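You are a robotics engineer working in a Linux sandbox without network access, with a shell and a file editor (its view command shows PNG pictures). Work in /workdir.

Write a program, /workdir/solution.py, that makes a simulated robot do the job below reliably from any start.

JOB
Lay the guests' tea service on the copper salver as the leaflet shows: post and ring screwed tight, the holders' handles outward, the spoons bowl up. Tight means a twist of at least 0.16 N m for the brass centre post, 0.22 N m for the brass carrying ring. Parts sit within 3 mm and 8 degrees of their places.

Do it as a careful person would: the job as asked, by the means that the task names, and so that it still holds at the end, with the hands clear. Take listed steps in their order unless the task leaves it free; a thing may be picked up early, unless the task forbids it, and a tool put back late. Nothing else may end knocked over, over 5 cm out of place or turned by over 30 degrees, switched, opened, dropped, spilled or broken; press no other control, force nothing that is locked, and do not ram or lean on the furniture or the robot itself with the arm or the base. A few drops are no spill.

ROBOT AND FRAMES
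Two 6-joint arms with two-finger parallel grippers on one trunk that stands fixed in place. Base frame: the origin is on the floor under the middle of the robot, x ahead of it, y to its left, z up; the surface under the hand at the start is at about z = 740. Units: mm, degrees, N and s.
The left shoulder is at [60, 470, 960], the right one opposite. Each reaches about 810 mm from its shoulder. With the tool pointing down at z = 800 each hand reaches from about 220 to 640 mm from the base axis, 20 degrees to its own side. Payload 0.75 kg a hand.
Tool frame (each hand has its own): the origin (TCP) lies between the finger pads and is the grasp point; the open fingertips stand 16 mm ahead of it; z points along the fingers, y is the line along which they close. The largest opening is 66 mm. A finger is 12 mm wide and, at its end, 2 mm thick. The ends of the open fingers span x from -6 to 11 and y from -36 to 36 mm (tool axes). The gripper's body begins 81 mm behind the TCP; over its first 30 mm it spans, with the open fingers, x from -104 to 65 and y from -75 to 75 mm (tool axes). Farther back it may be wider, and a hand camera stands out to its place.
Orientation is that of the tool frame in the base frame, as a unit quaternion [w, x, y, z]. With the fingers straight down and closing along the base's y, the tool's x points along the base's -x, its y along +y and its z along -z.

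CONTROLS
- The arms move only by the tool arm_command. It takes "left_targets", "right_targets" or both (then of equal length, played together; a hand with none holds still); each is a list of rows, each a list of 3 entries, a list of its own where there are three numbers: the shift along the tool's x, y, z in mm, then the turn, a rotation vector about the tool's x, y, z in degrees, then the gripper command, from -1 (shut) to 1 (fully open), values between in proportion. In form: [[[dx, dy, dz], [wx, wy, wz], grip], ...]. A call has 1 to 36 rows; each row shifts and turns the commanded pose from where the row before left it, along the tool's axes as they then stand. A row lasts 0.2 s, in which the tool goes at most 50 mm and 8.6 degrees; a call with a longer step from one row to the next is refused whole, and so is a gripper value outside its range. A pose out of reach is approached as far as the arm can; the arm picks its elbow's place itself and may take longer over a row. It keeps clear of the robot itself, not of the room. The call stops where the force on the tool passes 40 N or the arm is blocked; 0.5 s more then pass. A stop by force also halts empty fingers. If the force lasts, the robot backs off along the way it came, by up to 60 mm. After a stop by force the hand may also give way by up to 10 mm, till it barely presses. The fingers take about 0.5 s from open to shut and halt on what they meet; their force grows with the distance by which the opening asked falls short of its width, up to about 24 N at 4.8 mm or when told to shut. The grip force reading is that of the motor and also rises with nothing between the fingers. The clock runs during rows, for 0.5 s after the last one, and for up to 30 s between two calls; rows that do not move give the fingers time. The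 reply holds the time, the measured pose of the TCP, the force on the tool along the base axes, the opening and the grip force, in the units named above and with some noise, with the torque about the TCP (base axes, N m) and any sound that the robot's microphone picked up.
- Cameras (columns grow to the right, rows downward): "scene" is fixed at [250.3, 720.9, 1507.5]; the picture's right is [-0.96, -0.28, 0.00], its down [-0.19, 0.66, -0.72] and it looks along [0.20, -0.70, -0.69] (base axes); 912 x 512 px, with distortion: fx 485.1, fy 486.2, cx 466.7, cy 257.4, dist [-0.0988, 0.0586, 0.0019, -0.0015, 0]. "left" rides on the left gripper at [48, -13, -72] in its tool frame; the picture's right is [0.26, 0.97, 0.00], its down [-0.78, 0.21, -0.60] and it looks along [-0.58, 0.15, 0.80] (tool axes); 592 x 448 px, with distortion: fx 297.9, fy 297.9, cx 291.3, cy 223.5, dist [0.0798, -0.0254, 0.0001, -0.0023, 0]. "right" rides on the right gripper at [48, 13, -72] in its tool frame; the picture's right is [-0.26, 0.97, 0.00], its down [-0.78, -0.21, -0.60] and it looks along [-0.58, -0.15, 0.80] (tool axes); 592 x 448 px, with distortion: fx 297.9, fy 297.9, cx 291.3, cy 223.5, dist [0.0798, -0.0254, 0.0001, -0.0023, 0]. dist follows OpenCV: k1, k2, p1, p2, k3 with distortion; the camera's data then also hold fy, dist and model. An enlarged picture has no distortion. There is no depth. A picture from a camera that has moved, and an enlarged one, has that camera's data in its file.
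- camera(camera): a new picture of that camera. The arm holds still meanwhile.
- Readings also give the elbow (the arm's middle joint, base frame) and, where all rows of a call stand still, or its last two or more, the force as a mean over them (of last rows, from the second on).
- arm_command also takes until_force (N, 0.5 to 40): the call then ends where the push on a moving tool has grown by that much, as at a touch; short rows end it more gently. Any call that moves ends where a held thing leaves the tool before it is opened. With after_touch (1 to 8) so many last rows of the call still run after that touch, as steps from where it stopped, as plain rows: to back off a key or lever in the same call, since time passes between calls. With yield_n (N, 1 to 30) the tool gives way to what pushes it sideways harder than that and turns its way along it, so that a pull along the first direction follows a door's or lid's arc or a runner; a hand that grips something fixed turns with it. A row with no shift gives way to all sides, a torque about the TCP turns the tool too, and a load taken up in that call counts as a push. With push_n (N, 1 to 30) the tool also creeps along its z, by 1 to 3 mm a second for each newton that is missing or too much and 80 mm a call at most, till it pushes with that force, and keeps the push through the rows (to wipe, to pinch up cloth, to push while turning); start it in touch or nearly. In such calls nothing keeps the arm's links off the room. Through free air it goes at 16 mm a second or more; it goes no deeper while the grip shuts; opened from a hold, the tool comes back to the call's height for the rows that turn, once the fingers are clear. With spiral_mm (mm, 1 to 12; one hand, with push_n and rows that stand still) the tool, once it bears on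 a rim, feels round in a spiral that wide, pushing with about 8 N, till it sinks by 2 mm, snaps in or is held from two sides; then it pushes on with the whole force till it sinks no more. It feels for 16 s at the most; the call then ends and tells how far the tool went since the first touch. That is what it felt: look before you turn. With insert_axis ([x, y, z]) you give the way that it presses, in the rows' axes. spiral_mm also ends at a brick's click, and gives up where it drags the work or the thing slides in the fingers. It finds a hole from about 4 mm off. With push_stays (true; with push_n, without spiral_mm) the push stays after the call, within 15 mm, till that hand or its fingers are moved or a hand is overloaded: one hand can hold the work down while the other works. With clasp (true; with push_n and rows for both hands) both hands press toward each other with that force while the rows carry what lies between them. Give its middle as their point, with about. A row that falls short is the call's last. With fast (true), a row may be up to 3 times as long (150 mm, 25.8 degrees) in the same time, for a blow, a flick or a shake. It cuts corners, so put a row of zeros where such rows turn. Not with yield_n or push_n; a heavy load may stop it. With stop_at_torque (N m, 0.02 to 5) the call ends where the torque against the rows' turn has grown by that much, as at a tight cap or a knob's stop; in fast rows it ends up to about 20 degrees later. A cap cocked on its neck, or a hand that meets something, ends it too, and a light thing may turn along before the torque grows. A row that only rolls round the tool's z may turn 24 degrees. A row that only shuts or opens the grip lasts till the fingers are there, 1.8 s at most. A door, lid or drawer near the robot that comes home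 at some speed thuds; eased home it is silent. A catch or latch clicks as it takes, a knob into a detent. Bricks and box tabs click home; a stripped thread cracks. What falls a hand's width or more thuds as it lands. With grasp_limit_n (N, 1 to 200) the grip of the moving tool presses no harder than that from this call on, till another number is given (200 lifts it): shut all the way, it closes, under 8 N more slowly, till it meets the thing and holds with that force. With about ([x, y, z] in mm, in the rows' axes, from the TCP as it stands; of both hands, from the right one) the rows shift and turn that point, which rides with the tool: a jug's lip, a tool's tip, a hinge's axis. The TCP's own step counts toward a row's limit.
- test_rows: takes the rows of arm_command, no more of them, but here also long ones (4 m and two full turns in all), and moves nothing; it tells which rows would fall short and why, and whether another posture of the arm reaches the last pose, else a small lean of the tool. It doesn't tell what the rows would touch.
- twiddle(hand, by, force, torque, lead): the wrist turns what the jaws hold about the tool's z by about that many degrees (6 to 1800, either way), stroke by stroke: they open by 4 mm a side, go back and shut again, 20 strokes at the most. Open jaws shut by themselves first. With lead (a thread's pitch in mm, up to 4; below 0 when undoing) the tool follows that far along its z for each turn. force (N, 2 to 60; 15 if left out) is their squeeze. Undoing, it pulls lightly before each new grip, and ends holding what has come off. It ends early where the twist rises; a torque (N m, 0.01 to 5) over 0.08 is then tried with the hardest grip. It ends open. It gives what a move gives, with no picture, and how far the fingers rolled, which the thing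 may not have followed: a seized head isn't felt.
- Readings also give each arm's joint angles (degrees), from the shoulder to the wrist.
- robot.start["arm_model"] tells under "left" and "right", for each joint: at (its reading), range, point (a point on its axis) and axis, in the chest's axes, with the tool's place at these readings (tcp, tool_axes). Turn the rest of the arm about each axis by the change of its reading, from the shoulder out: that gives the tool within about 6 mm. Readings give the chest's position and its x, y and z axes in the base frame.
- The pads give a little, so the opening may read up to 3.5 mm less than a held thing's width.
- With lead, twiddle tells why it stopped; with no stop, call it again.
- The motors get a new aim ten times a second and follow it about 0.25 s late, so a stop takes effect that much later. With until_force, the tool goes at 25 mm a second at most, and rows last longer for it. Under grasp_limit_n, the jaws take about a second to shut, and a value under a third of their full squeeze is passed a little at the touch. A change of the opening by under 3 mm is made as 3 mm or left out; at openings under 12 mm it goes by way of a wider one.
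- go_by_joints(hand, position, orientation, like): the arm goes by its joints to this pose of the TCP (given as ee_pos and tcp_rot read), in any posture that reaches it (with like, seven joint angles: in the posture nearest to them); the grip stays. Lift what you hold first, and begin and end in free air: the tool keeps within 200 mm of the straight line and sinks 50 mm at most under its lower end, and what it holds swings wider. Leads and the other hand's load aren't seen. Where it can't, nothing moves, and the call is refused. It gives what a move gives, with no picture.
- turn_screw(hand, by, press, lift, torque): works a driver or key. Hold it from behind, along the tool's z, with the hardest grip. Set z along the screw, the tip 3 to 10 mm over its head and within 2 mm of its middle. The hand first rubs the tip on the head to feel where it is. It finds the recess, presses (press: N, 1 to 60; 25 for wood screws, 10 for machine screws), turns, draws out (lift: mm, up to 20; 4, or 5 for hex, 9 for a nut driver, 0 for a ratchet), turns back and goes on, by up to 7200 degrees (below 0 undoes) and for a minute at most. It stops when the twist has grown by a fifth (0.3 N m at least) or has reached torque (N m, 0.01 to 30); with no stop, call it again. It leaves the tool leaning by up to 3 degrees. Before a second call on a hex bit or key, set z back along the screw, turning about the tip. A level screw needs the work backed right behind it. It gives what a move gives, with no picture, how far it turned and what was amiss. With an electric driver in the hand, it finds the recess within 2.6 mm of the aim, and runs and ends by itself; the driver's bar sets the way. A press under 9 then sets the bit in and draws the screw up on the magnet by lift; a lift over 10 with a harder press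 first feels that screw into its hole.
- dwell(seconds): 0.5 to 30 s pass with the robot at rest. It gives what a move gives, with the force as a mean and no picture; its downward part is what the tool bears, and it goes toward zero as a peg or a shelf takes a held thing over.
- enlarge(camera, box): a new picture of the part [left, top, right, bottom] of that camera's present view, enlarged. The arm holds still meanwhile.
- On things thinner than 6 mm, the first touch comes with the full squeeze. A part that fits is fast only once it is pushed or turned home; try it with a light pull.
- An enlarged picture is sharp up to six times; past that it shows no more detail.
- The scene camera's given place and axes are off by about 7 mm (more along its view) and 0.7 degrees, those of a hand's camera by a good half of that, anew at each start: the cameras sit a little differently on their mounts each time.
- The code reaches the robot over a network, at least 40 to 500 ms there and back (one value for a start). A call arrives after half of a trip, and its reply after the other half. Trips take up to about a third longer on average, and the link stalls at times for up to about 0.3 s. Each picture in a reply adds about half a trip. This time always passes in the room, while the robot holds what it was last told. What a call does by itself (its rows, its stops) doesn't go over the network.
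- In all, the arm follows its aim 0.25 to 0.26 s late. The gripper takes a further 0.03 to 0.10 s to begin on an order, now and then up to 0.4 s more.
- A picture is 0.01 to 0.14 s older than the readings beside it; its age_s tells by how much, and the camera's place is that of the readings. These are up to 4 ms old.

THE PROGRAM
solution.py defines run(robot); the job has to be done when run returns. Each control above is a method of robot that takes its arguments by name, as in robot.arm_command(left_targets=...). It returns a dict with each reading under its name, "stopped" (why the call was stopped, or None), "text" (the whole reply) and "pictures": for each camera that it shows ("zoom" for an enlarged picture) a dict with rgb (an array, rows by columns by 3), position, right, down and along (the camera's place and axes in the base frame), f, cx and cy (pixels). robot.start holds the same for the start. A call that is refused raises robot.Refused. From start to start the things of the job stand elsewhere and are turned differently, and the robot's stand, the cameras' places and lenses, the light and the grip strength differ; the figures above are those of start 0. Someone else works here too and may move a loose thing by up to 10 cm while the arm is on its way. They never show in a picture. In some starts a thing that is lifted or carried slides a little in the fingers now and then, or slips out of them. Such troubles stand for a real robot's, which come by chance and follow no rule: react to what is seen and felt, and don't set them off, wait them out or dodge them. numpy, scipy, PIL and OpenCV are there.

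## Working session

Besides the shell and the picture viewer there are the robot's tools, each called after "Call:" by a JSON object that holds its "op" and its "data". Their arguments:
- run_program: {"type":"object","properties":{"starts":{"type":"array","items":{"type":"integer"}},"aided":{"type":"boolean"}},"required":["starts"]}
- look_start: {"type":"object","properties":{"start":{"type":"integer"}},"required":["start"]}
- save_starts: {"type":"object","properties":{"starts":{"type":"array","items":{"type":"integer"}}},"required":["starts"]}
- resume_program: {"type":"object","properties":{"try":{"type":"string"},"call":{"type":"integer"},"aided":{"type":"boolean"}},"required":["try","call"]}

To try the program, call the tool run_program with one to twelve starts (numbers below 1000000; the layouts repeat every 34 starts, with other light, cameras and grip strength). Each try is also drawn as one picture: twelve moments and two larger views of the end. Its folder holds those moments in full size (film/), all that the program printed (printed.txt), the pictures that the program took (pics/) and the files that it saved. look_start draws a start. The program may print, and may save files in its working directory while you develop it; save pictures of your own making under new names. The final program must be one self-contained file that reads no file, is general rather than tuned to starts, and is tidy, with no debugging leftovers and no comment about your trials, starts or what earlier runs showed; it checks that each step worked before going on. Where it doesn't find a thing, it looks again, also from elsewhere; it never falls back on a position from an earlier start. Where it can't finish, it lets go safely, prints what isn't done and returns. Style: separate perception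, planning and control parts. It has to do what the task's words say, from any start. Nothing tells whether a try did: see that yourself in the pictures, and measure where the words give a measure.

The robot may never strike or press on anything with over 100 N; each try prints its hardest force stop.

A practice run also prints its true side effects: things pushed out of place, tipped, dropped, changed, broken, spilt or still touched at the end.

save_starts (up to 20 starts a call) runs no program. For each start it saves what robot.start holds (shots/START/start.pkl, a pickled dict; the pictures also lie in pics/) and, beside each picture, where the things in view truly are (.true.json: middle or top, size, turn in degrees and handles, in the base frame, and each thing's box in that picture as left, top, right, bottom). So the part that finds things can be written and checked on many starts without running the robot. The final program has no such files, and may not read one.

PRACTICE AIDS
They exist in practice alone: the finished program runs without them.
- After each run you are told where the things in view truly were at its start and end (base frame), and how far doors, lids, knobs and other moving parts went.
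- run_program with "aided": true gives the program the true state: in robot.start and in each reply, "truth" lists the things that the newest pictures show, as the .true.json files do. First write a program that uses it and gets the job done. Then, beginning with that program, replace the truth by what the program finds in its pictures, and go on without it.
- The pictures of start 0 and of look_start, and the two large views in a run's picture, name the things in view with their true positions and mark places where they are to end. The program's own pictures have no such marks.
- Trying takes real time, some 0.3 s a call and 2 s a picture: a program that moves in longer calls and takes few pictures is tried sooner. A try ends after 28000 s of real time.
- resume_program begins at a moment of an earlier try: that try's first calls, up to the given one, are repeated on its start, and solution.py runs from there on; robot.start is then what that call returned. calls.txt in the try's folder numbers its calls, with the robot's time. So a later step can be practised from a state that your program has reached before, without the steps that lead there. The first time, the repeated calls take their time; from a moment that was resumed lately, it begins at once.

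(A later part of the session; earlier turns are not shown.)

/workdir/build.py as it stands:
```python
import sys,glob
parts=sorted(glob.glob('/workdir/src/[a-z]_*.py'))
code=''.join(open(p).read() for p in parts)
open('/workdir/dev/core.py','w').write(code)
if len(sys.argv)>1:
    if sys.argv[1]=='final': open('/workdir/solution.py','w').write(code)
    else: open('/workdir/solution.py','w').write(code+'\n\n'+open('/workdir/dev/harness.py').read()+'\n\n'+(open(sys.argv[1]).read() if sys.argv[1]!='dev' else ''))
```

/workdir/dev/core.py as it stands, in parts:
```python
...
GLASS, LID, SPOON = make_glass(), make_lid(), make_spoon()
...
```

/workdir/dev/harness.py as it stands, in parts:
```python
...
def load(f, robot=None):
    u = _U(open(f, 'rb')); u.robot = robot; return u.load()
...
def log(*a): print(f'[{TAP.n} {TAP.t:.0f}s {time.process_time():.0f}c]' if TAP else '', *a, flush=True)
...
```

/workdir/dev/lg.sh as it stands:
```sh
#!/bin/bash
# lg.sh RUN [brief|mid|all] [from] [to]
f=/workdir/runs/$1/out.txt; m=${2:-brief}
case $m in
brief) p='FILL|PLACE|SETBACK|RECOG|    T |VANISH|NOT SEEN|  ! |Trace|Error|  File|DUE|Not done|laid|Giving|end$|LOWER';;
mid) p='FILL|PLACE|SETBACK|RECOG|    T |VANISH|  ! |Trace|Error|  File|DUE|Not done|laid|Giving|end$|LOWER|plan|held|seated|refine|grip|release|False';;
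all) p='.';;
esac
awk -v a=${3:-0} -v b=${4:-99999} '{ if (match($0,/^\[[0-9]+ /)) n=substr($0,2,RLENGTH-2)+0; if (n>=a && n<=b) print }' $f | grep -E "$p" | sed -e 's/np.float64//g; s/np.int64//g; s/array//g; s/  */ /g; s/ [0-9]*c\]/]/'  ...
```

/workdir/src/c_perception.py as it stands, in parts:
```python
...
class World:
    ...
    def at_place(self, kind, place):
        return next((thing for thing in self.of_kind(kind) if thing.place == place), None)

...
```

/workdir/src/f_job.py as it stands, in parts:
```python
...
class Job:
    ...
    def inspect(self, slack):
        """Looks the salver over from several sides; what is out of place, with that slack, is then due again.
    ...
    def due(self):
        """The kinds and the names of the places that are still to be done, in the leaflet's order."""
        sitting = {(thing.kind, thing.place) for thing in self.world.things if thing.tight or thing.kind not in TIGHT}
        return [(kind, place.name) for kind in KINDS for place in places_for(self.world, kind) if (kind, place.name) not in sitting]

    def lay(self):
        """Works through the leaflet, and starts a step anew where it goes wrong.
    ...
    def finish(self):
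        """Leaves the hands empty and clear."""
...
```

```bash
cd /workdir; cat src/c_perception.py | sed -n 330,746p
```

```text
        self.kind, self.pose, self.place, self.tight = kind, pose, None, False

    @property
    def middle(self):
        return carry(self.pose, self.kind.shape.centre)

    @property
    def socketed(self):
        """Whether it is a spoon that stands in a tube or a stand."""
        return self.kind is SPOON and tilt_of(self.pose) < 20 * DEG


class World:
    """What is known of the table, and the views that show it as it now is. A thing in a hand isn't among its things."""

    def __init__(self):
        self.calibration, self.things, self.views = Calibration(), [], []

    def locate(self, view, held=None):
        """Finds the view's camera. What was measured against the mat or the salver follows their better estimates."""
        mat, salver = self.calibration.mat(), self.calibration.salver()
        seen = self.calibration.locate(view, self.things, held)
        with_mat, with_salver = self.calibration.mat() @ inverse(mat), self.calibration.salver() @ inverse(salver)
        for thing in self.things:
            thing.pose = (with_mat if thing.place is None else with_salver) @ thing.pose
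        for earlier in self.views:
            earlier.camera = with_mat @ earlier.camera
        return seen

    def of_kind(self, kind):
        return [thing for thing in self.things if thing.kind is kind]

    def others(self, thing):
        return [other for other in self.things if other is not thing]

    def missing(self):
        return [kind for kind in KINDS if len(self.of_kind(kind)) < kind.count]

    def at_place(self, kind, place):
        return next((thing for thing in self.of_kind(kind) if thing.place == place), None)

    def movable(self):
        """The things that aren't screwed down, or clamped by the ring."""
        clamped = any(ring.tight for ring in self.of_kind(RING))
        return [thing for thing in self.things if not (thing.tight or clamped and thing.kind is DISH)]

    def cover_of(self, thing):
        """The topmost glass or lid that is stacked on a thing, or None."""
        above = [other for other in self.others(thing) if other.kind in (GLASS, LID)
                 and norm(other.pose[:2, 3] - thing.pose[:2, 3]) < 12 and other.pose[2, 3] > thing.pose[2, 3] + 5]
        return max(above, key=lambda other: other.pose[2, 3], default=None)

    def sockets(self):
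        """The poses of the salver's tubes and of the stands."""
        return np.vstack([self.calibration.salver() @ TUBES, self.calibration.mat() @ STANDS])

    def empty_sockets(self):
        return [pose for pose in self.sockets()
                if all(norm(thing.pose[:2, 3] - pose[:2, 3]) > 12 for thing in self.things if thing.socketed)]

    def place_of(self, thing, slack=1.0):
        """The number of the place on the salver that the thing's pose fits, or None; `slack` scales the tolerances.

        A thing on the stud, on the pin or in a tube is guided by that, so it only has to be about there.
        """
        kind = thing.kind
        slack *= 1 if kind in (HOLDER, GLASS, LID) else 2.2
        waist, rise = (20 if kind is SPOON else kind.height / 2) * UP, THREAD_DEPTH * (kind in TIGHT and not thing.tight)
        for place, pose in enumerate(self.calibration.salver() @ LAYOUT[kind]):
            local = inverse(pose) @ thing.pose
            x, y, z = carry(local, waist) - waist
            askew = np.hypot(tilt_of(local) / 6.5, yaw_of(local) * (kind is HOLDER) / 5.5) / DEG
            if max(np.hypot(x, y) / 2.2, -z / 6, (z - rise) / 3.2, askew) < slack:
                return place
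        return None

    def beyond_mat(self, points):
        """How far points lie outside the mat along its x and y; negative inside."""
        local = carry(inverse(self.calibration.mat()), points)[..., :2]
        return np.maximum(MAT_EXTENT[0] - local, local - MAT_EXTENT[1])

    def level(self, points):
        """The height of the table, the mat or the salver's floor under the points."""
        on_salver = norm(points[..., :2] - self.calibration.salver()[:2, 3]) < SALVER_RADIUS
        return np.where(self.beyond_mat(points).max(-1) < 0, MAT_Z + SALVER_FLOOR * on_salver, TABLE_Z)

    def bodies(self, without=None):
        """The shapes and poses of all that is known, but for one thing."""
        return ([(other.kind.shape, other.pose) for other in self.others(without)]
                + [(SALVER, self.calibration.salver()), (MAT, self.calibration.mat())])

    def occluders(self, view, thing=None):
        return [(shape, inverse(view.camera) @ pose) for shape, pose in self.bodies(thing)]


def fit_thing(world, views, kind, pose, spread, thing=None, search=0, frame=None, slack=0.0):
    """Fits a thing's pose to the views. `spread` is the doubt about its shift and turn in a frame, or about its middle.

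    With `search`, so many random poses are tried first; with `slack`, each camera may be that far off to the sides.
    A spoon's hollow may face either way. Returns the pose and the matches.
    """
    frame = shift(*carry(pose, kind.shape.centre)) if frame is None else frame
    backs, others = [inverse(view.camera) for view in views], [world.occluders(view, thing) for view in views]

    def poses_of(state, guess):
        moved = frame @ to_pose(state[..., :6]) @ (inverse(frame) @ guess)
        return [shift(*state[..., 6 + 2 * i:8 + 2 * i].T) @ back @ moved for i, back in enumerate(backs)]

    def edges_at(poses):
        return [(view, view.visible_edges(kind.shape, seen, hiding)) for view, seen, hiding in zip(views, poses, others)]

    spread = np.r_[spread, np.full(2 * len(views) * bool(slack), slack)]
    zero, fits = np.zeros(len(spread)), []
    for guess in (pose, pose @ turn(Z, np.pi))[:1 + (kind is SPOON)]:
        starts, poses = [zero], functools.partial(poses_of, guess=guess)
        if search:
            outlines = [thinned(kind.shape.edges(inverse(seen)[:3, 3], 2), TEMPLATE_SIZE) for seen in poses(zero)]
            starts += list(explore(lambda states: sum(map(View.response, views, outlines, poses(states))), zero,
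                                   np.diag(spread), search, 2))
        for start in starts:
            state, _, matches = fit(edges_at, poses, start, zero, np.diag(spread ** -2), (3, 2, 1.3, 1))
            fits.append((support(matches) - 0.004 * np.sum((state / spread) ** 2),
                         frame @ to_pose(state[:6]) @ inverse(frame) @ guess, matches))
    return max(fits, key=lambda result: result[0])[1:]


def templates(kind, eyes):
    """Sets of edge samples of the kind for viewpoints in its own frame, from a table by direction."""
    towards = unit(eyes - kind.shape.centre)
    keys = (np.round(np.arccos(np.clip(towards[:, 2], -1, 1)) / (10 * DEG)).astype(int) * 24
            + np.round(np.arctan2(towards[:, 1], towards[:, 0]) / (15 * DEG)).astype(int) % 24)
    present, index = np.unique(keys, return_inverse=True)
    for key in set(present.tolist()) - set(kind.templates):
        eye = carry(turn(Z, key % 24 * 15 * DEG) @ turn(Y, key // 24 * 10 * DEG), 300 * UP) + kind.shape.centre
        samples = kind.shape.edges(eye, EDGE_SPACING)
        share = np.cumsum(samples[:, 6]) / samples[:, 6].sum()
        kind.templates[key] = samples[np.searchsorted(share, (np.arange(TEMPLATE_SIZE) + 0.5) / TEMPLATE_SIZE)]
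        kind.templates[key][:, 6] = 1
    return np.array([kind.templates[key] for key in present.tolist()], np.float32), index


def evidence(views, kind, poses, stride=1):
    """How well the views bear out the kind at each of the poses, from every stride-th sample of its templates."""
    total, middles = np.zeros(len(poses)), carry(poses, kind.shape.centre)
    for view in views:
        back = inverse(view.camera)
        ahead = carry(back, middles)
        pixels = view.project(ahead)
        chosen = np.flatnonzero((ahead[:, 2] > 40) & (norm(ahead) < 480) & np.all((pixels > 0) & (pixels < view.size), 1))
        for part in np.array_split(chosen, len(chosen) // 8000 + 1) if len(chosen) else ():
            eyes = np.einsum("nji,nj->ni", poses[part, :3, :3], view.camera[:3, 3] - poses[part, :3, 3])
            table, index = templates(kind, eyes)
            total[part] += view.response(table[:, ::stride][index], back @ poses[part], TOLL) * np.minimum(1, 300 / norm(ahead[part]))
    return total


def rest_turns(kind, lean):
    """The orientations in which a thing of the kind may rest with that lean."""
    if lean % 180 == 0:
        return turn(Z, circle(12)[:6] if kind.period == np.pi else np.zeros(1)) @ turn(X, lean * DEG)
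    spins = (np.pi / 2 + np.array([-0.9, 0.9]) * np.pi / 2) if kind is HOLDER else np.zeros(1)
    heading, spin = grid(circle(30), spins)
    return turn(Z, heading) @ turn(X, lean * DEG) @ turn(Z, spin)


def stood(kind, turns, spots, levels):
    """Poses with the given orientations, their middles over the spots and their lowest points at the levels."""
    middle, lowest = carry(turns, kind.shape.centre), carry(turns, kind.hull)[..., 2].min(-1)
    return shift(spots[:, 0, None] - middle[:, 0], spots[:, 1, None] - middle[:, 1], levels[:, None] - lowest) @ turns


def rest_poses(world, kind, lean, spots):
    """The poses in which a loose thing may rest over the spots, also propped on the mat's edge."""
    turns = rest_turns(kind, lean)
    poses = [stood(kind, turns, spots, world.level(spots))]
    beyond, mat = world.beyond_mat(spots), world.calibration.mat()
    outward = np.sign(carry(inverse(mat), spots)[:, :2])
    for axis, side, prop in itertools.product((X, Y), (-1, 1), (12 * DEG, 24 * DEG)):
        near = spots[(np.abs(beyond[:, axis] - 12) < 22) & (beyond[:, 1 - axis] < 15) & (outward[:, axis] == side)]
        tipped = turned_about(np.zeros(3), np.cross(UP, mat[:3, axis] * side) * prop) @ turns
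        poses.append(stood(kind, tipped, near, np.full(len(near), TABLE_Z)))
    return np.concatenate([group.reshape(-1, 4, 4) for group in poses])


def settled(world, kind, pose):
    """The pose set exactly into a rest on flat ground if it is close to one, else None."""
    lean = min(kind.rests, key=lambda rest: abs(rest * DEG - tilt_of(pose))) * DEG
    middle = carry(pose, kind.shape.centre)
    rest = turned_about(middle, unit(np.cross(UP, pose[:3, 2])) * (lean - tilt_of(pose))) @ pose
    if kind.period == np.pi and np.sin(lean) > 0.5:
        rest = rest @ turn(Z, -np.arctan(rest[2, 0] / rest[2, 1]))
    points = carry(rest, kind.hull)
    gaps = points[:, 2] - world.level(points)
    flat = np.ptp(world.level(np.vstack([points[gaps < gaps.min() + 0.5].mean(0), middle]))) == 0
    return shift(z=-gaps.min()) @ rest if flat and abs(lean - tilt_of(pose)) < 5 * DEG and -9 < gaps.min() < 4 else None


LOOSE_SPREAD = (4, 4, 3, 6 * DEG, 6 * DEG, 12 * DEG)
RESTING_SPREAD = (4, 4, 0.4, 0.4 * DEG, 0.4 * DEG, 12 * DEG)
BRASS = np.array([0, -0.67, 0.8])        # the blend of a view's features that is high for yellow and low for red
VIEW_SLACK = 1.0                # by how much the views of a survey disagree
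SEEN, ABSENT = 0.6, 0.42        # the presence from which a known thing counts as seen, and that under which it is gone


def handle_shown(view, pose, others):
    """For each spin of a holder at a pose in the camera's frame, how much of its handle shows as a bar of brass."""
    samples = view.shown(HANDLES, pose, others + [(HOLDER_CUP, pose)])
    if not len(samples):
        return np.zeros(len(HANDLE_SPINS))
    points = carry(pose, samples[:, :3])
    across = unit(np.cross(points, samples[:, 3:6] @ pose[:3, :3].T))
    offsets = np.array([-1.4, 0, 1.4, -5.5, -4.8, -4.2, 4.2, 4.8, 5.5])
    taps = view.project(points[:, None] + offsets[:, None] * across[:, None]).astype(np.float32)
    bar, *sides = cv2.remap(view.features, taps, None, cv2.INTER_LINEAR).reshape(-1, 3, 3, 3).mean(2).swapaxes(0, 1)
    merits = np.min([(bar @ BRASS + 0.05) / 0.05, *(((bar - sides) @ BRASS + 0.03) / 0.04), *((norm(bar - sides) - 0.08) / 0.15)], 0)
    return np.bincount(samples[:, 7].astype(int), np.clip(merits, -0.3, 1) * samples[:, 6], len(HANDLE_SPINS))


def fit_oriented(world, views, kind, pose, spread, thing, search=0, slack=0.0):
    """As fit_thing, but an upright holder is turned to where the views show its handle; a known one rather not by much."""
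    if kind is not HOLDER or tilt_of(pose) > 40 * DEG:
        return fit_thing(world, views, kind, pose, spread, thing, search, slack=slack)
    pose = fit_thing(world, views, kind, pose, (*spread[:5], 0.3 * DEG), thing, search, slack=slack)[0]
    scores = sum(handle_shown(view, inverse(view.camera) @ pose, world.occluders(view, thing)) for view in views)
    scores += bool(thing) * 0.5 * np.exp(-0.5 * (HANDLE_SPINS / (15 * DEG)) ** 2)
    return fit_thing(world, views, kind, pose @ turn(Z, HANDLE_SPINS[scores.argmax()]), (*spread[:5], 2 * DEG), thing, slack=slack)


def refine(world, views, kind, pose, thing=None):
    """Fits a loose thing near the pose, as resting flat if the views allow it. Returns the pose and its matches."""
    merits = {view: view.sees(carry(inverse(view.camera) @ pose, kind.skin[::10])).mean()
              * (1 - norm(view.camera[:3, 3] - pose[:3, 3]) / 600) for view in views}
    views = sorted((view for view in views if merits[view] > max(0.08, 0.5 * max(merits.values()))), key=merits.get)[-3:]
    if not views:
        return pose, NO_MATCHES
    slack = VIEW_SLACK * (len(views) > 1)
    pose, matches = fit_oriented(world, views, kind, pose, LOOSE_SPREAD, thing, 300, slack)
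    rest = settled(world, kind, pose)
    if rest is not None:
        sunk = rest[2, 3] > pose[2, 3] + 2
        rest, rest_matches = fit_oriented(world, views, kind, rest, RESTING_SPREAD, thing, slack=slack)
        if support(rest_matches) > support(matches) - (0.15 if sunk else 0.06):
            return rest, rest_matches
    return pose, matches


def overlaps(kind, pose, thing):
    """Whether a thing of the kind at the pose would take up another one's room."""
    inner = kind.shape.centre + 0.7 * (kind.skin[::4] - kind.shape.centre)
    points = carry(inverse(thing.pose) @ pose, inner)
    return np.mean(np.all(points @ thing.kind.faces[:, :3].T + thing.kind.faces[:, 3] < 0, 1)) > 0.12


def busy_spots(world, views, low, high, step=4.0):
    """The spots of a region of the mat's frame that no view shows to be bare and that some view shows at all."""
    x, y = grid(np.arange(low[0], high[0], step), np.arange(low[1], high[1], step))
    spots = carry(world.calibration.mat(), np.column_stack([x, y, np.full(len(x), 8.0)]))
    bare, shown = np.zeros(len(spots), bool), np.zeros(len(spots), bool)
    for view in views:
        maps, ahead = view.response_maps(), carry(inverse(view.camera), spots)
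        to_edge = cv2.distanceTransform(((maps.max(0) < 30) & maps.any(0)).astype(np.uint8), cv2.DIST_L2, 3)
        column, row = np.clip(view.project(ahead), 0, view.size - 1).astype(int).T
        seen = maps[:, row, column].any(0) & (ahead[:, 2] > 40) & (norm(ahead) < 480)
        bare |= seen & (to_edge[row, column] * ahead[:, 2] / view.focal > 30)
        shown |= seen
    return spots[shown & ~bare]


def distinctness(world, views, kind, pose):
    """How well the edges of a thing at the pose stand out from clutter; nothing for a glass without its blue band."""
    responses, weights, tints = [0.0], [1.0], [[-1.0]]
    for view in views:
        seen = inverse(view.camera) @ pose
        samples = view.visible_edges(kind.shape, seen, world.occluders(view), 2)
        if norm(seen[:3, 3]) < 450 and len(samples) > 20:
            band = carry(seen, GLASS_BAND)
            columns, rows = view.project(band[view.sees(band)]).round().astype(int).T
            responses, weights = responses + [view.response(samples, seen[None])[0]], weights + [samples[:, 6].sum()]
            tints.append(np.max([view.features[rows + i, columns + j, 1] for i, j in zip(*grid(*[np.arange(-1, 2)] * 2))], 0))
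    return np.average(responses, weights=weights) * (kind is not GLASS or np.percentile(np.concatenate(tints), 88) > 0.03)


def detect(world, views, kind, lean, spots, least):
    """Adds to the world the things of the kind with that lean which the views show, while some are missing.

    Their support and distinctness have to add up to the `least`.
    """
    for thing in world.things:
        if thing.place is None and thing.kind is not SPOON:
            spots = spots[norm(spots[:, :2] - thing.middle[:2]) > 0.75 * thing.kind.hull[:, 1].max() + 4]
    if not len(spots) or len(world.of_kind(kind)) >= kind.count:
        return
    poses = rest_poses(world, kind, lean, spots)
    poses = poses[np.argsort(-evidence(views, kind, poses, 6))[:max(3000, len(poses) // 40)]]
    scores = evidence(views, kind, poses)
    candidates = []
    for _ in range(kind.count - len(world.of_kind(kind)) + 4):
        if not len(poses) or scores.max() < 0.03:
            break
        pose = poses[scores.argmax()]
        apart = norm(carry(poses, kind.shape.centre) - carry(pose, kind.shape.centre)) > 14
        poses, scores = poses[apart], scores[apart]
        pose, matches = refine(world, views, kind, pose)
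        if support(matches) > 0.45 * least and matches[:, 0].sum() > 25:
            candidates.append((support(matches) + distinctness(world, views, kind, pose), pose))
    for merit, pose in sorted(candidates, key=lambda candidate: -candidate[0]):
        if (merit > least and len(world.of_kind(kind)) < kind.count
                and not any(overlaps(kind, pose, thing) for thing in world.things)):
            world.things.append(Thing(kind, pose))
            for view in views:
                view.discount(kind.shape, pose)


def fit_spoon(world, views, pose, thing=None):
    """Fits a spoon that stands in a stand or a tube near the pose, however it leans. Returns the pose and its matches."""
    socket = min(world.sockets(), key=lambda socket: norm(socket[:2, 3] - pose[:2, 3]))
    if norm(socket[:2, 3] - pose[:2, 3]) > 12:
        return pose, NO_MATCHES
    fits = []
    for spins in [[yaw_of(pose)]] * bool(thing) + [circle(24)[:12]]:
        lean, heading, spin = grid(np.array([0, 4 * DEG]), circle(6), spins)
        poses = shift(*socket[:3, 3]) @ turn(Z, heading) @ turn(X, lean) @ turn(Z, spin - heading)
        fits.append(fit_thing(world, views, SPOON, poses[evidence(views, SPOON, poses).argmax()],
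                              (0.8, 0.8, 0.5, 2.5 * DEG, 2.5 * DEG, 10 * DEG), thing, 300, shift(*socket[:3, 3] + 20 * UP)))
    return fits[-1] if support(fits[-1][1]) > support(fits[0][1]) + 0.1 else fits[0]


def fit_seated(world, views, kind, pose, thing=None):
    """Fits a thing that stands near the pose, in or on another one; as sitting level if the views allow it.

    Returns its pose and the matches.
    """
    if kind is SPOON:
        return fit_spoon(world, views, pose, thing)
    if kind.period == np.pi and not thing:
        spun = pose @ turn(Z, circle(72)[:36])
        pose = spun[evidence(views, kind, spun).argmax()]
    pose, matches = fit_oriented(world, views, kind, pose, (2, 2, 3, 3 * DEG, 3 * DEG, 6 * DEG), thing, 300)
    height = MAT_Z + LAYOUT[kind][0, 2, 3]
    if kind not in TIGHT and tilt_of(pose) < 7 * DEG and abs(pose[2, 3] - height) < 4:
        level = shift(*carry(pose, kind.height / 2 * UP)[:2], height) @ turn(Z, yaw_of(pose))
        level, level_matches = fit_oriented(world, views, kind, level, RESTING_SPREAD, thing, 300)
        if support(level_matches) > support(matches) - 0.05:
            return level, level_matches
    return pose, matches


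def measure(world, views, thing):
    """Corrects the pose of a known thing, if the views show it there. Returns the matches."""
    if thing.place is not None or thing.socketed:
        pose, matches = fit_seated(world, views, thing.kind, thing.pose, thing)
    else:
        pose, matches = refine(world, views, thing.kind, thing.pose, thing)
    if presence(matches) > SEEN:
        thing.pose = pose
    return matches


def vanished(world, view):
    """The known things of which the view should show a good part, and that aren't there."""
    gone = []
    for thing in world.movable():
        pose = inverse(view.camera) @ thing.pose
        if norm(pose[:3, 3]) < 330 and view.sees(carry(pose, thing.kind.skin[::10])).mean() > 0.6:
            samples = view.visible_edges(thing.kind.shape, pose, world.occluders(view, thing))
            if samples[:, 6].sum() > 60:
                distance, clarity, _ = view.misfit(samples, pose, 2.0)
                if samples[:, 6] @ (clarity * (np.abs(distance) < 2)) < 0.5 * samples[:, 6].sum():
                    fitted = fit_thing(world, [view], thing.kind, thing.pose, LOOSE_SPREAD, thing, 300)
                    gone += [thing] * int(presence(fitted[1]) < ABSENT)
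    return gone


USUAL_RESTS = ((HOLDER, 0), (DISH, 0), (LID, 0), (GLASS, 0), (POST, 0), (RING, 0), (RING, 99), (GLASS, 86))


def recognise(world, low, high, least, anyhow):
    """Adds the missing things that the world's views show in a region of the mat's frame; `least` is as for detect.

    With `anyhow`, they may also be on the salver, or lie in a way that only a fall brings about.
    """
    salver, spots = world.calibration.salver(), busy_spots(world, world.views, low, high)
    for view, (shape, pose) in itertools.product(world.views, world.bodies()):
        view.discount(shape, pose)
    seats = [(SPOON, socket) for socket in world.empty_sockets() if anyhow or norm((socket - salver)[:2, 3]) > SALVER_RADIUS]
    seats += [(kind, pose) for kind in KINDS[:-1] if anyhow
              for place, pose in enumerate(salver @ LAYOUT[kind]) if not world.at_place(kind, place)]
    fits = [(kind, *fit_seated(world, world.views, kind, seat)) for kind, seat in seats if kind in world.missing()]
    for kind, pose, matches in sorted(fits, key=lambda fitted: -presence(fitted[2])):
        if kind in world.missing() and presence(matches) > (0.76 if anyhow else SEEN):
            world.things.append(Thing(kind, pose))
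            world.things[-1].place = world.place_of(world.things[-1])
    x, y, _ = carry(inverse(world.calibration.mat()), spots).T
    pictured = (x > LEAFLET_FOOT - 8) & (y > LEAFLET_SPAN[0]) & (y < LEAFLET_SPAN[1] - 75)
    spots = spots[~pictured & (anyhow | (norm(spots[:, :2] - salver[:2, 3]) > SALVER_RADIUS + 8))]
    unusual = tuple((kind, lean) for kind in KINDS for lean in kind.rests if (kind, lean) not in USUAL_RESTS + ((SPOON, 0),))
    for kind, lean in USUAL_RESTS + unusual * anyhow:
        detect(world, world.views, kind, lean, spots, least)


HELD_SPREAD = (2.5, 0.8, 2, 3 * DEG, 5 * DEG, 5 * DEG)
EDGE_ON_SPREAD = (0.2, 0.8, 0.2, 3 * DEG, 0.1 * DEG, 2 * DEG)       # a hand's own camera can't tell how a spoon swings


def fit_held(world, views, kind, in_hand):
    """The pose in the tool's frame of a thing between the fingers, near the given one; None if it isn't seen there.

    The first of the views is that of the hand itself.
    """
    tool, opening = views[0].tool, views[0].opening
    spread = np.array(EDGE_ON_SPREAD if kind is SPOON and len(views) == 1 else HELD_SPREAD)
    for looseness, search in ((1, 300), (2.2, 3000), (5, 10000)):
        pose, matches = fit_thing(world, views, kind, tool @ in_hand, looseness * spread, search=search, frame=tool)
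        width, middle = pinch(carry(inverse(tool) @ pose, kind.fine_skin), opening + 8)
        if min(presence(matches), presence(matches[-1])) > SEEN + 0.04 * looseness and abs(width - opening) < 5 and abs(middle) < 3:
            return inverse(tool) @ pose
    return None
```

```bash
cd /workdir; ls runs/036_start56/state_*; cat > dev/x41.py <<'E'
def main(robot):
    job, _ = load('/workdir/runs/036_start56/state_1056.pkl', robot); job.uncalibrated = []
    job.inspect(1.25)
    log('DUE after inspect', [(k.name, n) for k, n in job.due()])
    job.world.at_place(GLASS, 1).place = None
    job.lay(); job.finish(); log('DUE', [(k.name, n) for k, n in job.due()])
E
python3 build.py dev/x41.py; sed -n 1054,1058p runs/036_start56/calls.txt | cut -c1-150
```

```text
runs/036_start56/state_1004.pkl
runs/036_start56/state_1056.pkl
runs/036_start56/state_1076.pkl
runs/036_start56/state_1217.pkl
runs/036_start56/state_1246.pkl
runs/036_start56/state_1273.pkl
runs/036_start56/state_1279.pkl
runs/036_start56/state_1301.pkl
runs/036_start56/state_1303.pkl
runs/036_start56/state_1328.pkl
runs/036_start56/state_1330.pkl
runs/036_start56/state_194.pkl
runs/036_start56/state_230.pkl
runs/036_start56/state_267.pkl
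runs/036_start56/state_403.pkl
runs/036_start56/state_427.pkl
runs/036_start56/state_43.pkl
runs/036_start56/state_438.pkl
runs/036_start56/state_468.pkl
runs/036_start56/state_491.pkl
runs/036_start56/state_516.pkl
runs/036_start56/state_543.pkl
runs/036_start56/state_562.pkl
runs/036_start56/state_586.pkl
runs/036_start56/state_599.pkl
runs/036_start56/state_625.pkl
runs/036_start56/state_657.pkl
runs/036_start56/state_685.pkl
runs/036_start56/state_709.pkl
runs/036_start56/state_745.pkl
runs/036_start56/state_770.pkl
runs/036_start56/state_79.pkl
runs/036_start56/state_807.pkl
runs/036_start56/state_833.pkl
runs/036_start56/state_862.pkl
runs/036_start56/state_906.pkl
runs/036_start56/state_957.pkl
1054 1875.4 s arm_command
1055 1875.6 s enlarge
1056 1877.8 s enlarge
1057 1888.3 s arm_command
1058 1889.8 s arm_command
```

Call:
{"op": "resume_program", "data": {"try": "036_start56", "call": 1056}}

```text
start 56: the program ran to its end; ended at 2172 s after 140 calls; force stops 0; side effects: none; picture: runs/037_start56/film.png
truly, at the start (base frame, mm): copper service salver middle [435.0, 170.0, 774.0], turned -90.0 degrees; copper sugar dish middle [333.0, -35.0, 769.0], turned -90.0 degrees; copper glass holder middle [316.0, 377.0, 774.0], turned 90.0 degrees; blue-rimmed tea glass middle [244.0, 597.0, 765.0], turned 20.0 degrees; copper glass lid middle [294.0, -177.0, 770.0], turned 120.0 degrees; guest spoon middle [577.0, 35.0, 804.0], turned -90.0 degrees; copper glass holder middle [402.0, 377.0, 774.0], turned 90.0 degrees; blue-rimmed tea glass middle [402.0, 485.0, 795.0], turned -90.0 degrees; copper glass lid middle [383.0, -244.0, 758.0], turned 68.0 degrees; guest spoon middle [577.0, -7.0, 804.0], turned -90.0 degrees;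 copper glass holder middle [488.0, 377.0, 774.0], turned 90.0 degrees; blue-rimmed tea glass middle [488.0, 485.0, 795.0], turned -90.0 degrees; copper glass lid middle [488.0, -148.0, 770.0], turned -90.0 degrees; guest spoon middle [577.0, -49.0, 804.0], turned -90.0 degrees; copper glass holder middle [574.0, 377.0, 774.0], turned 90.0 degrees; blue-rimmed tea glass middle [574.0, 485.0, 795.0], turned -90.0 degrees
truly, at the end (base frame, mm): copper service salver middle [442.0, 166.0, 774.0], turned -91.0 degrees; copper sugar dish middle [442.0, 165.0, 861.0], turned 111.0 degrees; copper glass holder middle [534.0, 164.0, 778.0], turned -3.0 degrees; blue-rimmed tea glass middle [363.0, 167.0, 811.0], turned -34.0 degrees; copper glass lid middle [522.0, 165.0, 866.0], turned 96.0 degrees; guest spoon middle [373.0, 232.0, 808.0], turned -77.0 degrees; copper glass holder middle [440.0, 74.0, 778.0], turned -91.0 degrees; blue-rimmed tea glass middle [522.0, 165.0, 811.0], turned -107.0 degrees; copper glass lid middle [441.0, 86.0, 866.0], turned 151.0 degrees; guest spoon middle [506.0, 232.0, 808.0], turned -104.0 degrees; copper glass holder middle [443.0, 258.0, 778.0], turned 88.0 degrees; blue-rimmed tea glass middle [440.0, 85.0, 811.0], turned -30.0 degrees; copper glass lid middle [443.0, 246.0, 866.0], turned 56.0 degrees; guest spoon middle [506.0, 98.0, 808.0], turned -91.0 degrees; copper glass holder middle [350.0, 167.0, 778.0], turned 180.0 degrees; blue-rimmed tea glass middle [444.0, 246.0, 811.0], turned -37.0 degrees
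```

```bash
cd /workdir; W=150 dev/lg.sh 037_start56 brief | head -90
```

```text
[0 0s] FILL inspect
[21 1935s] PLACE holder 0 off [ 1. -0.1 0.4] tilt 0.3 yaw -2
[21 1935s] PLACE holder 3 off [ 0. -0.3 0.4] tilt 0.3 yaw -1
[21 1935s] PLACE holder 1 off [0. 0.2 0.7] tilt 0.5 yaw -2
[21 1935s] PLACE holder 2 off [-0.2 0.2 0.5] tilt 0.2 yaw 1
[21 1935s] PLACE lid 0 off [ 0.6 0.7 -0.8] tilt 0.3 yaw 157
[21 1935s] PLACE lid 3 off [-0.4 0.9 -1. ] tilt 0.1 yaw 32
[21 1935s] PLACE lid 1 off [ 0. 0.4 -0.8] tilt 0.2 yaw 0
[21 1935s] PLACE lid 2 off [-1.3 -0.7 -0.7] tilt 0.5 yaw 143
[21 1935s] PLACE spoon 0 off [ 2.6 1.7 -0.7] tilt 2.6 yaw -60
[21 1935s] PLACE spoon 1 off [ 3.6 -1.8 -0.1] tilt 3.4 yaw -119
[21 1935s] PLACE spoon 3 off [-0.3 0.8 -0.1] tilt 0.9 yaw 46
[21 1935s] PLACE spoon 2 off [-2. -2. -0.] tilt 2.1 yaw 125
[21 1935s] DUE after inspect []
[21 1935s] FILL glass 1
[42 1986s] LOWER short -1.2
[47 1991s] PLACE lid None off [ 87.9 -117.3 -98.4] tilt 0.0 yaw 91
[47 1991s] FILL glass 1
[68 2029s] LOWER short -1.3
[73 2034s] PLACE glass 1 off [-0.5 -1.2 -0.5] tilt 0.0 yaw 113
[73 2034s] FILL lid 1
[106 2097s] LOWER short 4.5
[117 2112s] LOWER short -1.1
[122 2117s] PLACE lid 1 off [ 0.1 -0.8 -0.8] tilt 0.2 yaw -1
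[122 2117s] FILL inspect
[139 2154s] PLACE holder 0 off [ 1.1 -0.1 0.1] tilt 0.4 yaw -1
[139 2154s] PLACE holder 3 off [-0.4 -0.5 0.7] tilt 0.2 yaw 0
[139 2154s] PLACE holder 1 off [0.5 0.3 0.5] tilt 0.6 yaw -2
[139 2154s] PLACE holder 2 off [-0.2 -0.1 0.4] tilt 0.4 yaw 0
[139 2154s] PLACE lid 0 off [ 1. 0.7 -1. ] tilt 0.4 yaw 157
[139 2154s] PLACE lid 3 off [-0.5 0.8 -1. ] tilt 0.2 yaw 33
[139 2154s] PLACE lid 2 off [-1.3 -0.6 -0.6] tilt 0.7 yaw 143
[139 2154s] PLACE spoon 0 off [ 2.3 1.3 -0.5] tilt 3.1 yaw -60
[139 2154s] PLACE spoon 1 off [ 2.9 -1.6 -0. ] tilt 4.0 yaw -120
[139 2154s] PLACE spoon 3 off [-0.5 0.8 -0.4] tilt 1.0 yaw 45
[139 2154s] PLACE spoon 2 off [-2.8 -1.9 -0.2] tilt 2.3 yaw 123
[139 2154s] PLACE lid 1 off [ 0.3 -0.6 -1.1] tilt 0.5 yaw -1
[140 2172s] DUE []
[140 2172s] end
```

```bash
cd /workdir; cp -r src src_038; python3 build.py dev
```

```text
(no output)
```

Call:
{"op": "run_program", "data": {"starts": [58,59,60,61,62,63]}}

```text
start 58: the program ran to its end; ended at 234 s after 91 calls; force stops 0; side effects: none; picture: runs/038_start58/film.png
truly, at the start (base frame, mm): copper service salver middle [535.0, 170.0, 774.0], turned -90.0 degrees; copper sugar dish middle [400.0, -25.0, 769.0], turned 115.0 degrees; copper glass holder middle [416.0, 377.0, 774.0], turned 90.0 degrees; blue-rimmed tea glass middle [413.0, 564.0, 783.0], turned 18.0 degrees; copper glass lid middle [411.0, -138.0, 770.0], turned 155.0 degrees; guest spoon middle [677.0, 35.0, 804.0], turned -90.0 degrees; copper glass holder middle [502.0, 377.0, 774.0], turned 90.0 degrees; blue-rimmed tea glass middle [502.0, 485.0, 795.0], turned -90.0 degrees; copper glass lid middle [502.0, -148.0, 770.0], turned -90.0 degrees; guest spoon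 middle [677.0, -7.0, 804.0], turned -90.0 degrees; copper glass holder middle [588.0, 377.0, 774.0], turned 90.0 degrees; blue-rimmed tea glass middle [588.0, 485.0, 795.0], turned -90.0 degrees; copper glass lid middle [625.0, -241.0, 758.0], turned -174.0 degrees; guest spoon middle [677.0, -49.0, 804.0], turned -90.0 degrees; copper glass holder middle [674.0, 377.0, 774.0], turned 90.0 degrees; blue-rimmed tea glass middle [674.0, 485.0, 795.0], turned -90.0 degrees
truly, at the end (base frame, mm): copper service salver middle [596.0, 144.0, 774.0], turned -91.0 degrees; copper sugar dish middle [400.0, -25.0, 769.0], turned 115.0 degrees; copper glass holder middle [416.0, 377.0, 774.0], turned 90.0 degrees; blue-rimmed tea glass middle [413.0, 564.0, 783.0], turned 18.0 degrees; copper glass lid middle [411.0, -138.0, 770.0], turned 155.0 degrees; guest spoon middle [677.0, 35.0, 804.0], turned -90.0 degrees; copper glass holder middle [502.0, 377.0, 774.0], turned 90.0 degrees; blue-rimmed tea glass middle [502.0, 485.0, 795.0], turned -90.0 degrees; copper glass lid middle [502.0, -148.0, 770.0], turned -90.0 degrees; guest spoon middle [677.0, -7.0, 804.0], turned -90.0 degrees; copper glass holder middle [588.0, 377.0, 774.0], turned 90.0 degrees; blue-rimmed tea glass middle [588.0, 485.0, 795.0], turned -90.0 degrees; copper glass lid middle [625.0, -241.0, 758.0], turned -174.0 degrees; guest spoon middle [677.0, -49.0, 804.0], turned -90.0 degrees; copper glass holder middle [674.0, 377.0, 774.0], turned 90.0 degrees; blue-rimmed tea glass middle [674.0, 485.0, 795.0], turned -90.0 degrees

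start 59: the program ran to its end; ended at 2006 s after 1132 calls; force stops 0; side effects: none; picture: runs/038_start59/film.png
truly, at the start (base frame, mm): copper service salver middle [435.0, 20.0, 774.0], turned -90.0 degrees; copper sugar dish middle [297.0, -188.0, 769.0], turned 101.0 degrees; copper glass holder middle [316.0, 227.0, 774.0], turned 90.0 degrees; blue-rimmed tea glass middle [275.0, 412.0, 783.0], turned -104.0 degrees; copper glass lid middle [316.0, -298.0, 770.0], turned -90.0 degrees; guest spoon middle [577.0, -115.0, 804.0], turned -90.0 degrees; copper glass holder middle [402.0, 227.0, 774.0], turned 90.0 degrees; blue-rimmed tea glass middle [402.0, 335.0, 795.0], turned -90.0 degrees; copper glass lid middle [397.0, -324.0, 770.0], turned -78.0 degrees; guest spoon middle [577.0, -157.0, 804.0], turned -90.0 degrees; copper glass holder middle [488.0, 227.0, 774.0], turned 90.0 degrees; blue-rimmed tea glass middle [488.0, 335.0, 795.0], turned -90.0 degrees; copper glass lid middle [511.0, -382.0, 758.0], turned 69.0 degrees; guest spoon middle [577.0, -199.0, 804.0], turned -90.0 degrees; copper glass holder middle [574.0, 227.0, 774.0], turned 90.0 degrees; blue-rimmed tea glass middle [574.0, 335.0, 795.0], turned -90.0 degrees
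truly, at the end (base frame, mm): copper service salver middle [412.0, 42.0, 774.0], turned -91.0 degrees; copper sugar dish middle [412.0, 42.0, 861.0], turned 164.0 degrees; copper glass holder middle [411.0, -50.0, 778.0], turned -90.0 degrees; blue-rimmed tea glass middle [493.0, 42.0, 811.0], turned 27.0 degrees; copper glass lid middle [493.0, 43.0, 866.0], turned 120.0 degrees; guest spoon middle [346.0, 109.0, 808.0], turned 150.0 degrees; copper glass holder middle [320.0, 43.0, 778.0], turned 179.0 degrees; blue-rimmed tea glass middle [414.0, 123.0, 811.0], turned -158.0 degrees; copper glass lid middle [332.0, 43.0, 866.0], turned 138.0 degrees; guest spoon middle [618.0, -106.0, 742.0], turned 179.0 degrees; copper glass holder middle [503.0, 41.0, 778.0], turned -3.0 degrees; blue-rimmed tea glass middle [411.0, -39.0, 811.0], turned -8.0 degrees; copper glass lid middle [411.0, -38.0, 866.0], turned -131.0 degrees; guest spoon middle [476.0, 107.0, 808.0], turned -83.0 degrees; copper glass holder middle [414.0, 134.0, 778.0], turned 88.0 degrees; blue-rimmed tea glass middle [332.0, 43.0, 811.0], turned 43.0 degrees

start 60: the program ran to its end; ended at 2145 s after 1166 calls; force stops 0; side effects: none; picture: runs/038_start60/film.png
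truly, at the start (base frame, mm): copper service salver middle [485.0, 170.0, 774.0], turned -90.0 degrees; copper sugar dish middle [372.0, -22.0, 769.0], turned 89.0 degrees; blue-rimmed tea glass middle [363.0, 581.0, 783.0], turned 158.0 degrees; copper glass lid middle [365.0, -126.0, 770.0], turned -64.0 degrees; guest spoon middle [627.0, 35.0, 804.0], turned -90.0 degrees; blue-rimmed tea glass middle [452.0, 485.0, 795.0], turned -90.0 degrees; copper glass lid middle [452.0, -148.0, 770.0], turned -90.0 degrees; guest spoon middle [627.0, -7.0, 804.0], turned -90.0 degrees; copper glass holder middle [538.0, 377.0, 774.0], turned 90.0 degrees; blue-rimmed tea glass middle [538.0, 485.0, 795.0], turned -90.0 degrees; copper glass lid middle [542.0, -217.0, 761.0], turned -92.0 degrees; guest spoon middle [627.0, -49.0, 804.0], turned -90.0 degrees; copper glass holder middle [624.0, 377.0, 774.0], turned 90.0 degrees; blue-rimmed tea glass middle [624.0, 485.0, 795.0], turned -90.0 degrees; copper glass lid middle [624.0, -148.0, 770.0], turned -90.0 degrees; guest spoon middle [627.0, -91.0, 804.0], turned -90.0 degrees
truly, at the end (base frame, mm): copper service salver middle [491.0, 165.0, 774.0], turned -90.0 degrees; copper sugar dish middle [491.0, 165.0, 861.0], turned -92.0 degrees; copper glass holder middle [489.0, 73.0, 778.0], turned -93.0 degrees; blue-rimmed tea glass middle [492.0, 244.0, 811.0], turned -125.0 degrees; copper glass lid middle [571.0, 165.0, 866.0], turned -118.0 degrees; guest spoon middle [557.0, 98.0, 808.0], turned -14.0 degrees; blue-rimmed tea glass middle [490.0, 84.0, 811.0], turned 14.0 degrees; copper glass lid middle [492.0, 244.0, 866.0], turned -150.0 degrees; guest spoon middle [555.0, 232.0, 808.0], turned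 -103.0 degrees; copper glass holder middle [583.0, 166.0, 778.0], turned 4.0 degrees; copper glass lid middle [411.0, 166.0, 866.0], turned 42.0 degrees; guest spoon middle [424.0, 231.0, 808.0], turned -90.0 degrees; copper glass holder middle [491.0, 257.0, 778.0], turned 89.0 degrees; blue-rimmed tea glass middle [571.0, 164.0, 811.0], turned -44.0 degrees; copper glass lid middle [490.0, 85.0, 866.0], turned -83.0 degrees; guest spoon middle [424.0, 102.0, 808.0], turned -169.0 degrees

start 61: the program ran to its end; ended at 2329 s after 1097 calls; force stops 0; side effects: none; picture: runs/038_start61/film.png
truly, at the start (base frame, mm): copper service salver middle [435.0, 170.0, 774.0], turned -90.0 degrees; copper sugar dish middle [333.0, -35.0, 769.0], turned -90.0 degrees; copper glass holder middle [316.0, 377.0, 774.0], turned 90.0 degrees; blue-rimmed tea glass middle [283.0, 625.0, 765.0], turned -173.0 degrees; copper glass lid middle [293.0, -129.0, 770.0], turned -35.0 degrees; guest spoon middle [577.0, 35.0, 804.0], turned -90.0 degrees; copper glass holder middle [402.0, 377.0, 774.0], turned 90.0 degrees; blue-rimmed tea glass middle [402.0, 485.0, 795.0], turned -90.0 degrees; copper glass lid middle [402.0, -148.0, 770.0], turned -90.0 degrees; guest spoon middle [577.0, -7.0, 804.0], turned -90.0 degrees; copper glass holder middle [488.0, 377.0, 774.0], turned 90.0 degrees; blue-rimmed tea glass middle [488.0, 485.0, 795.0], turned -90.0 degrees; copper glass lid middle [426.0, -236.0, 758.0], turned 128.0 degrees; guest spoon middle [577.0, -49.0, 804.0], turned -90.0 degrees; copper glass holder middle [574.0, 377.0, 774.0], turned 90.0 degrees; blue-rimmed tea glass middle [574.0, 485.0, 795.0], turned -90.0 degrees
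truly, at the end (base frame, mm): copper service salver middle [457.0, 159.0, 774.0], turned -91.0 degrees; copper sugar dish middle [458.0, 159.0, 861.0], turned 121.0 degrees; copper glass holder middle [550.0, 157.0, 778.0], turned -1.0 degrees; blue-rimmed tea glass middle [377.0, 161.0, 811.0], turned 147.0 degrees; copper glass lid middle [539.0, 156.0, 866.0], turned -53.0 degrees; guest spoon middle [392.0, 224.0, 808.0], turned -11.0 degrees; copper glass holder middle [455.0, 67.0, 778.0], turned -91.0 degrees; blue-rimmed tea glass middle [538.0, 157.0, 811.0], turned 82.0 degrees; copper glass lid middle [457.0, 239.0, 866.0], turned -174.0 degrees; guest spoon middle [528.0, 223.0, 808.0], turned -112.0 degrees; copper glass holder middle [459.0, 251.0, 778.0], turned 88.0 degrees; blue-rimmed tea glass middle [458.0, 239.0, 811.0], turned -70.0 degrees; copper glass lid middle [456.0, 78.0, 866.0], turned -128.0 degrees; guest spoon middle [523.0, 94.0, 808.0], turned 162.0 degrees; copper glass holder middle [366.0, 162.0, 778.0], turned 178.0 degrees; blue-rimmed tea glass middle [456.0, 78.0, 811.0], turned 5.0 degrees

start 62: the program ran to its end; ended at 1855 s after 1073 calls; force stops 0; side effects: none; picture: runs/038_start62/film.png
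truly, at the start (base frame, mm): copper service salver middle [485.0, 120.0, 774.0], turned -90.0 degrees; copper sugar dish middle [366.0, -82.0, 769.0], turned -10.0 degrees; copper glass holder middle [344.0, 309.0, 774.0], turned -89.0 degrees; blue-rimmed tea glass middle [364.0, 561.0, 766.0], turned -175.0 degrees; copper glass lid middle [341.0, -195.0, 770.0], turned -20.0 degrees; guest spoon middle [627.0, -15.0, 804.0], turned -90.0 degrees; copper glass holder middle [452.0, 327.0, 774.0], turned 90.0 degrees; blue-rimmed tea glass middle [452.0, 435.0, 795.0], turned -90.0 degrees; copper glass lid middle [451.0, -271.0, 758.0], turned 13.0 degrees; guest spoon middle [627.0, -57.0, 804.0], turned -90.0 degrees; copper glass holder middle [538.0, 327.0, 774.0], turned 90.0 degrees; blue-rimmed tea glass middle [538.0, 435.0, 795.0], turned -90.0 degrees; copper glass lid middle [548.0, -288.0, 758.0], turned -70.0 degrees; guest spoon middle [627.0, -99.0, 804.0], turned -90.0 degrees; copper glass holder middle [624.0, 327.0, 774.0], turned 90.0 degrees; blue-rimmed tea glass middle [624.0, 435.0, 795.0], turned -90.0 degrees
truly, at the end (base frame, mm): copper service salver middle [491.0, 117.0, 774.0], turned -91.0 degrees; copper sugar dish middle [491.0, 117.0, 861.0], turned -104.0 degrees; copper glass holder middle [582.0, 115.0, 778.0], turned -2.0 degrees; blue-rimmed tea glass middle [411.0, 117.0, 811.0], turned -28.0 degrees; copper glass lid middle [571.0, 116.0, 866.0], turned -29.0 degrees; guest spoon middle [555.0, 183.0, 808.0], turned -104.0 degrees; copper glass holder middle [490.0, 25.0, 778.0], turned -90.0 degrees; blue-rimmed tea glass middle [571.0, 115.0, 811.0], turned 65.0 degrees; copper glass lid middle [489.0, 37.0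, 866.0], turned -153.0 degrees; guest spoon middle [465.0, 60.0, 758.0], turned -59.0 degrees; copper glass holder middle [493.0, 209.0, 778.0], turned 89.0 degrees; guest spoon middle [627.0, -99.0, 804.0], turned -90.0 degrees; copper glass holder middle [399.0, 118.0, 778.0], turned 179.0 degrees; blue-rimmed tea glass middle [490.0, 37.0, 811.0], turned 163.0 degrees; copper glass lid middle [412.0, 118.0, 866.0], turned -115.0 degrees; guest spoon middle [627.0, -141.0, 804.0], turned -90.0 degrees

start 63: the program ran to its end; ended at 1918 s after 1062 calls; force stops 0; side effects: none; picture: runs/038_start63/film.png
truly, at the start (base frame, mm): copper service salver middle [435.0, 120.0, 774.0], turned -90.0 degrees; copper sugar dish middle [309.0, -69.0, 769.0], turned -93.0 degrees; copper glass holder middle [316.0, 327.0, 774.0], turned 90.0 degrees; blue-rimmed tea glass middle [328.0, 455.0, 795.0], turned -180.0 degrees; copper glass lid middle [325.0, -173.0, 770.0], turned -176.0 degrees; guest spoon middle [577.0, -15.0, 804.0], turned -90.0 degrees; copper glass holder middle [402.0, 327.0, 774.0], turned 90.0 degrees; blue-rimmed tea glass middle [402.0, 435.0, 795.0], turned -90.0 degrees; copper glass lid middle [402.0, -198.0, 770.0], turned -90.0 degrees; guest spoon middle [577.0, -57.0, 804.0], turned -90.0 degrees; copper glass holder middle [488.0, 327.0, 774.0], turned 90.0 degrees; blue-rimmed tea glass middle [488.0, 435.0, 795.0], turned -90.0 degrees; copper glass lid middle [494.0, -259.0, 765.0], turned -171.0 degrees; guest spoon middle [577.0, -99.0, 804.0], turned -90.0 degrees; copper glass holder middle [574.0, 327.0, 774.0], turned 90.0 degrees; blue-rimmed tea glass middle [574.0, 435.0, 795.0], turned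 -90.0 degrees
truly, at the end (base frame, mm): copper service salver middle [439.0, 117.0, 774.0], turned -90.0 degrees; copper sugar dish middle [439.0, 116.0, 861.0], turned 23.0 degrees; copper glass holder middle [530.0, 116.0, 778.0], turned -1.0 degrees; blue-rimmed tea glass middle [440.0, 196.0, 811.0], turned 54.0 degrees; copper glass lid middle [519.0, 117.0, 866.0], turned 162.0 degrees; guest spoon middle [502.0, 185.0, 808.0], turned -120.0 degrees; copper glass holder middle [439.0, 25.0, 778.0], turned -89.0 degrees; blue-rimmed tea glass middle [359.0, 118.0, 811.0], turned 39.0 degrees; copper glass lid middle [440.0, 196.0, 866.0], turned -61.0 degrees; guest spoon middle [375.0, 184.0, 808.0], turned -73.0 degrees; copper glass holder middle [439.0, 208.0, 778.0], turned 90.0 degrees; blue-rimmed tea glass middle [518.0, 116.0, 811.0], turned 124.0 degrees; copper glass lid middle [438.0, 37.0, 866.0], turned -27.0 degrees; guest spoon middle [503.0, 50.0, 808.0], turned -90.0 degrees; copper glass holder middle [347.0, 117.0, 778.0], turned -179.0 degrees; blue-rimmed tea glass middle [438.0, 37.0, 811.0], turned -54.0 degrees
```

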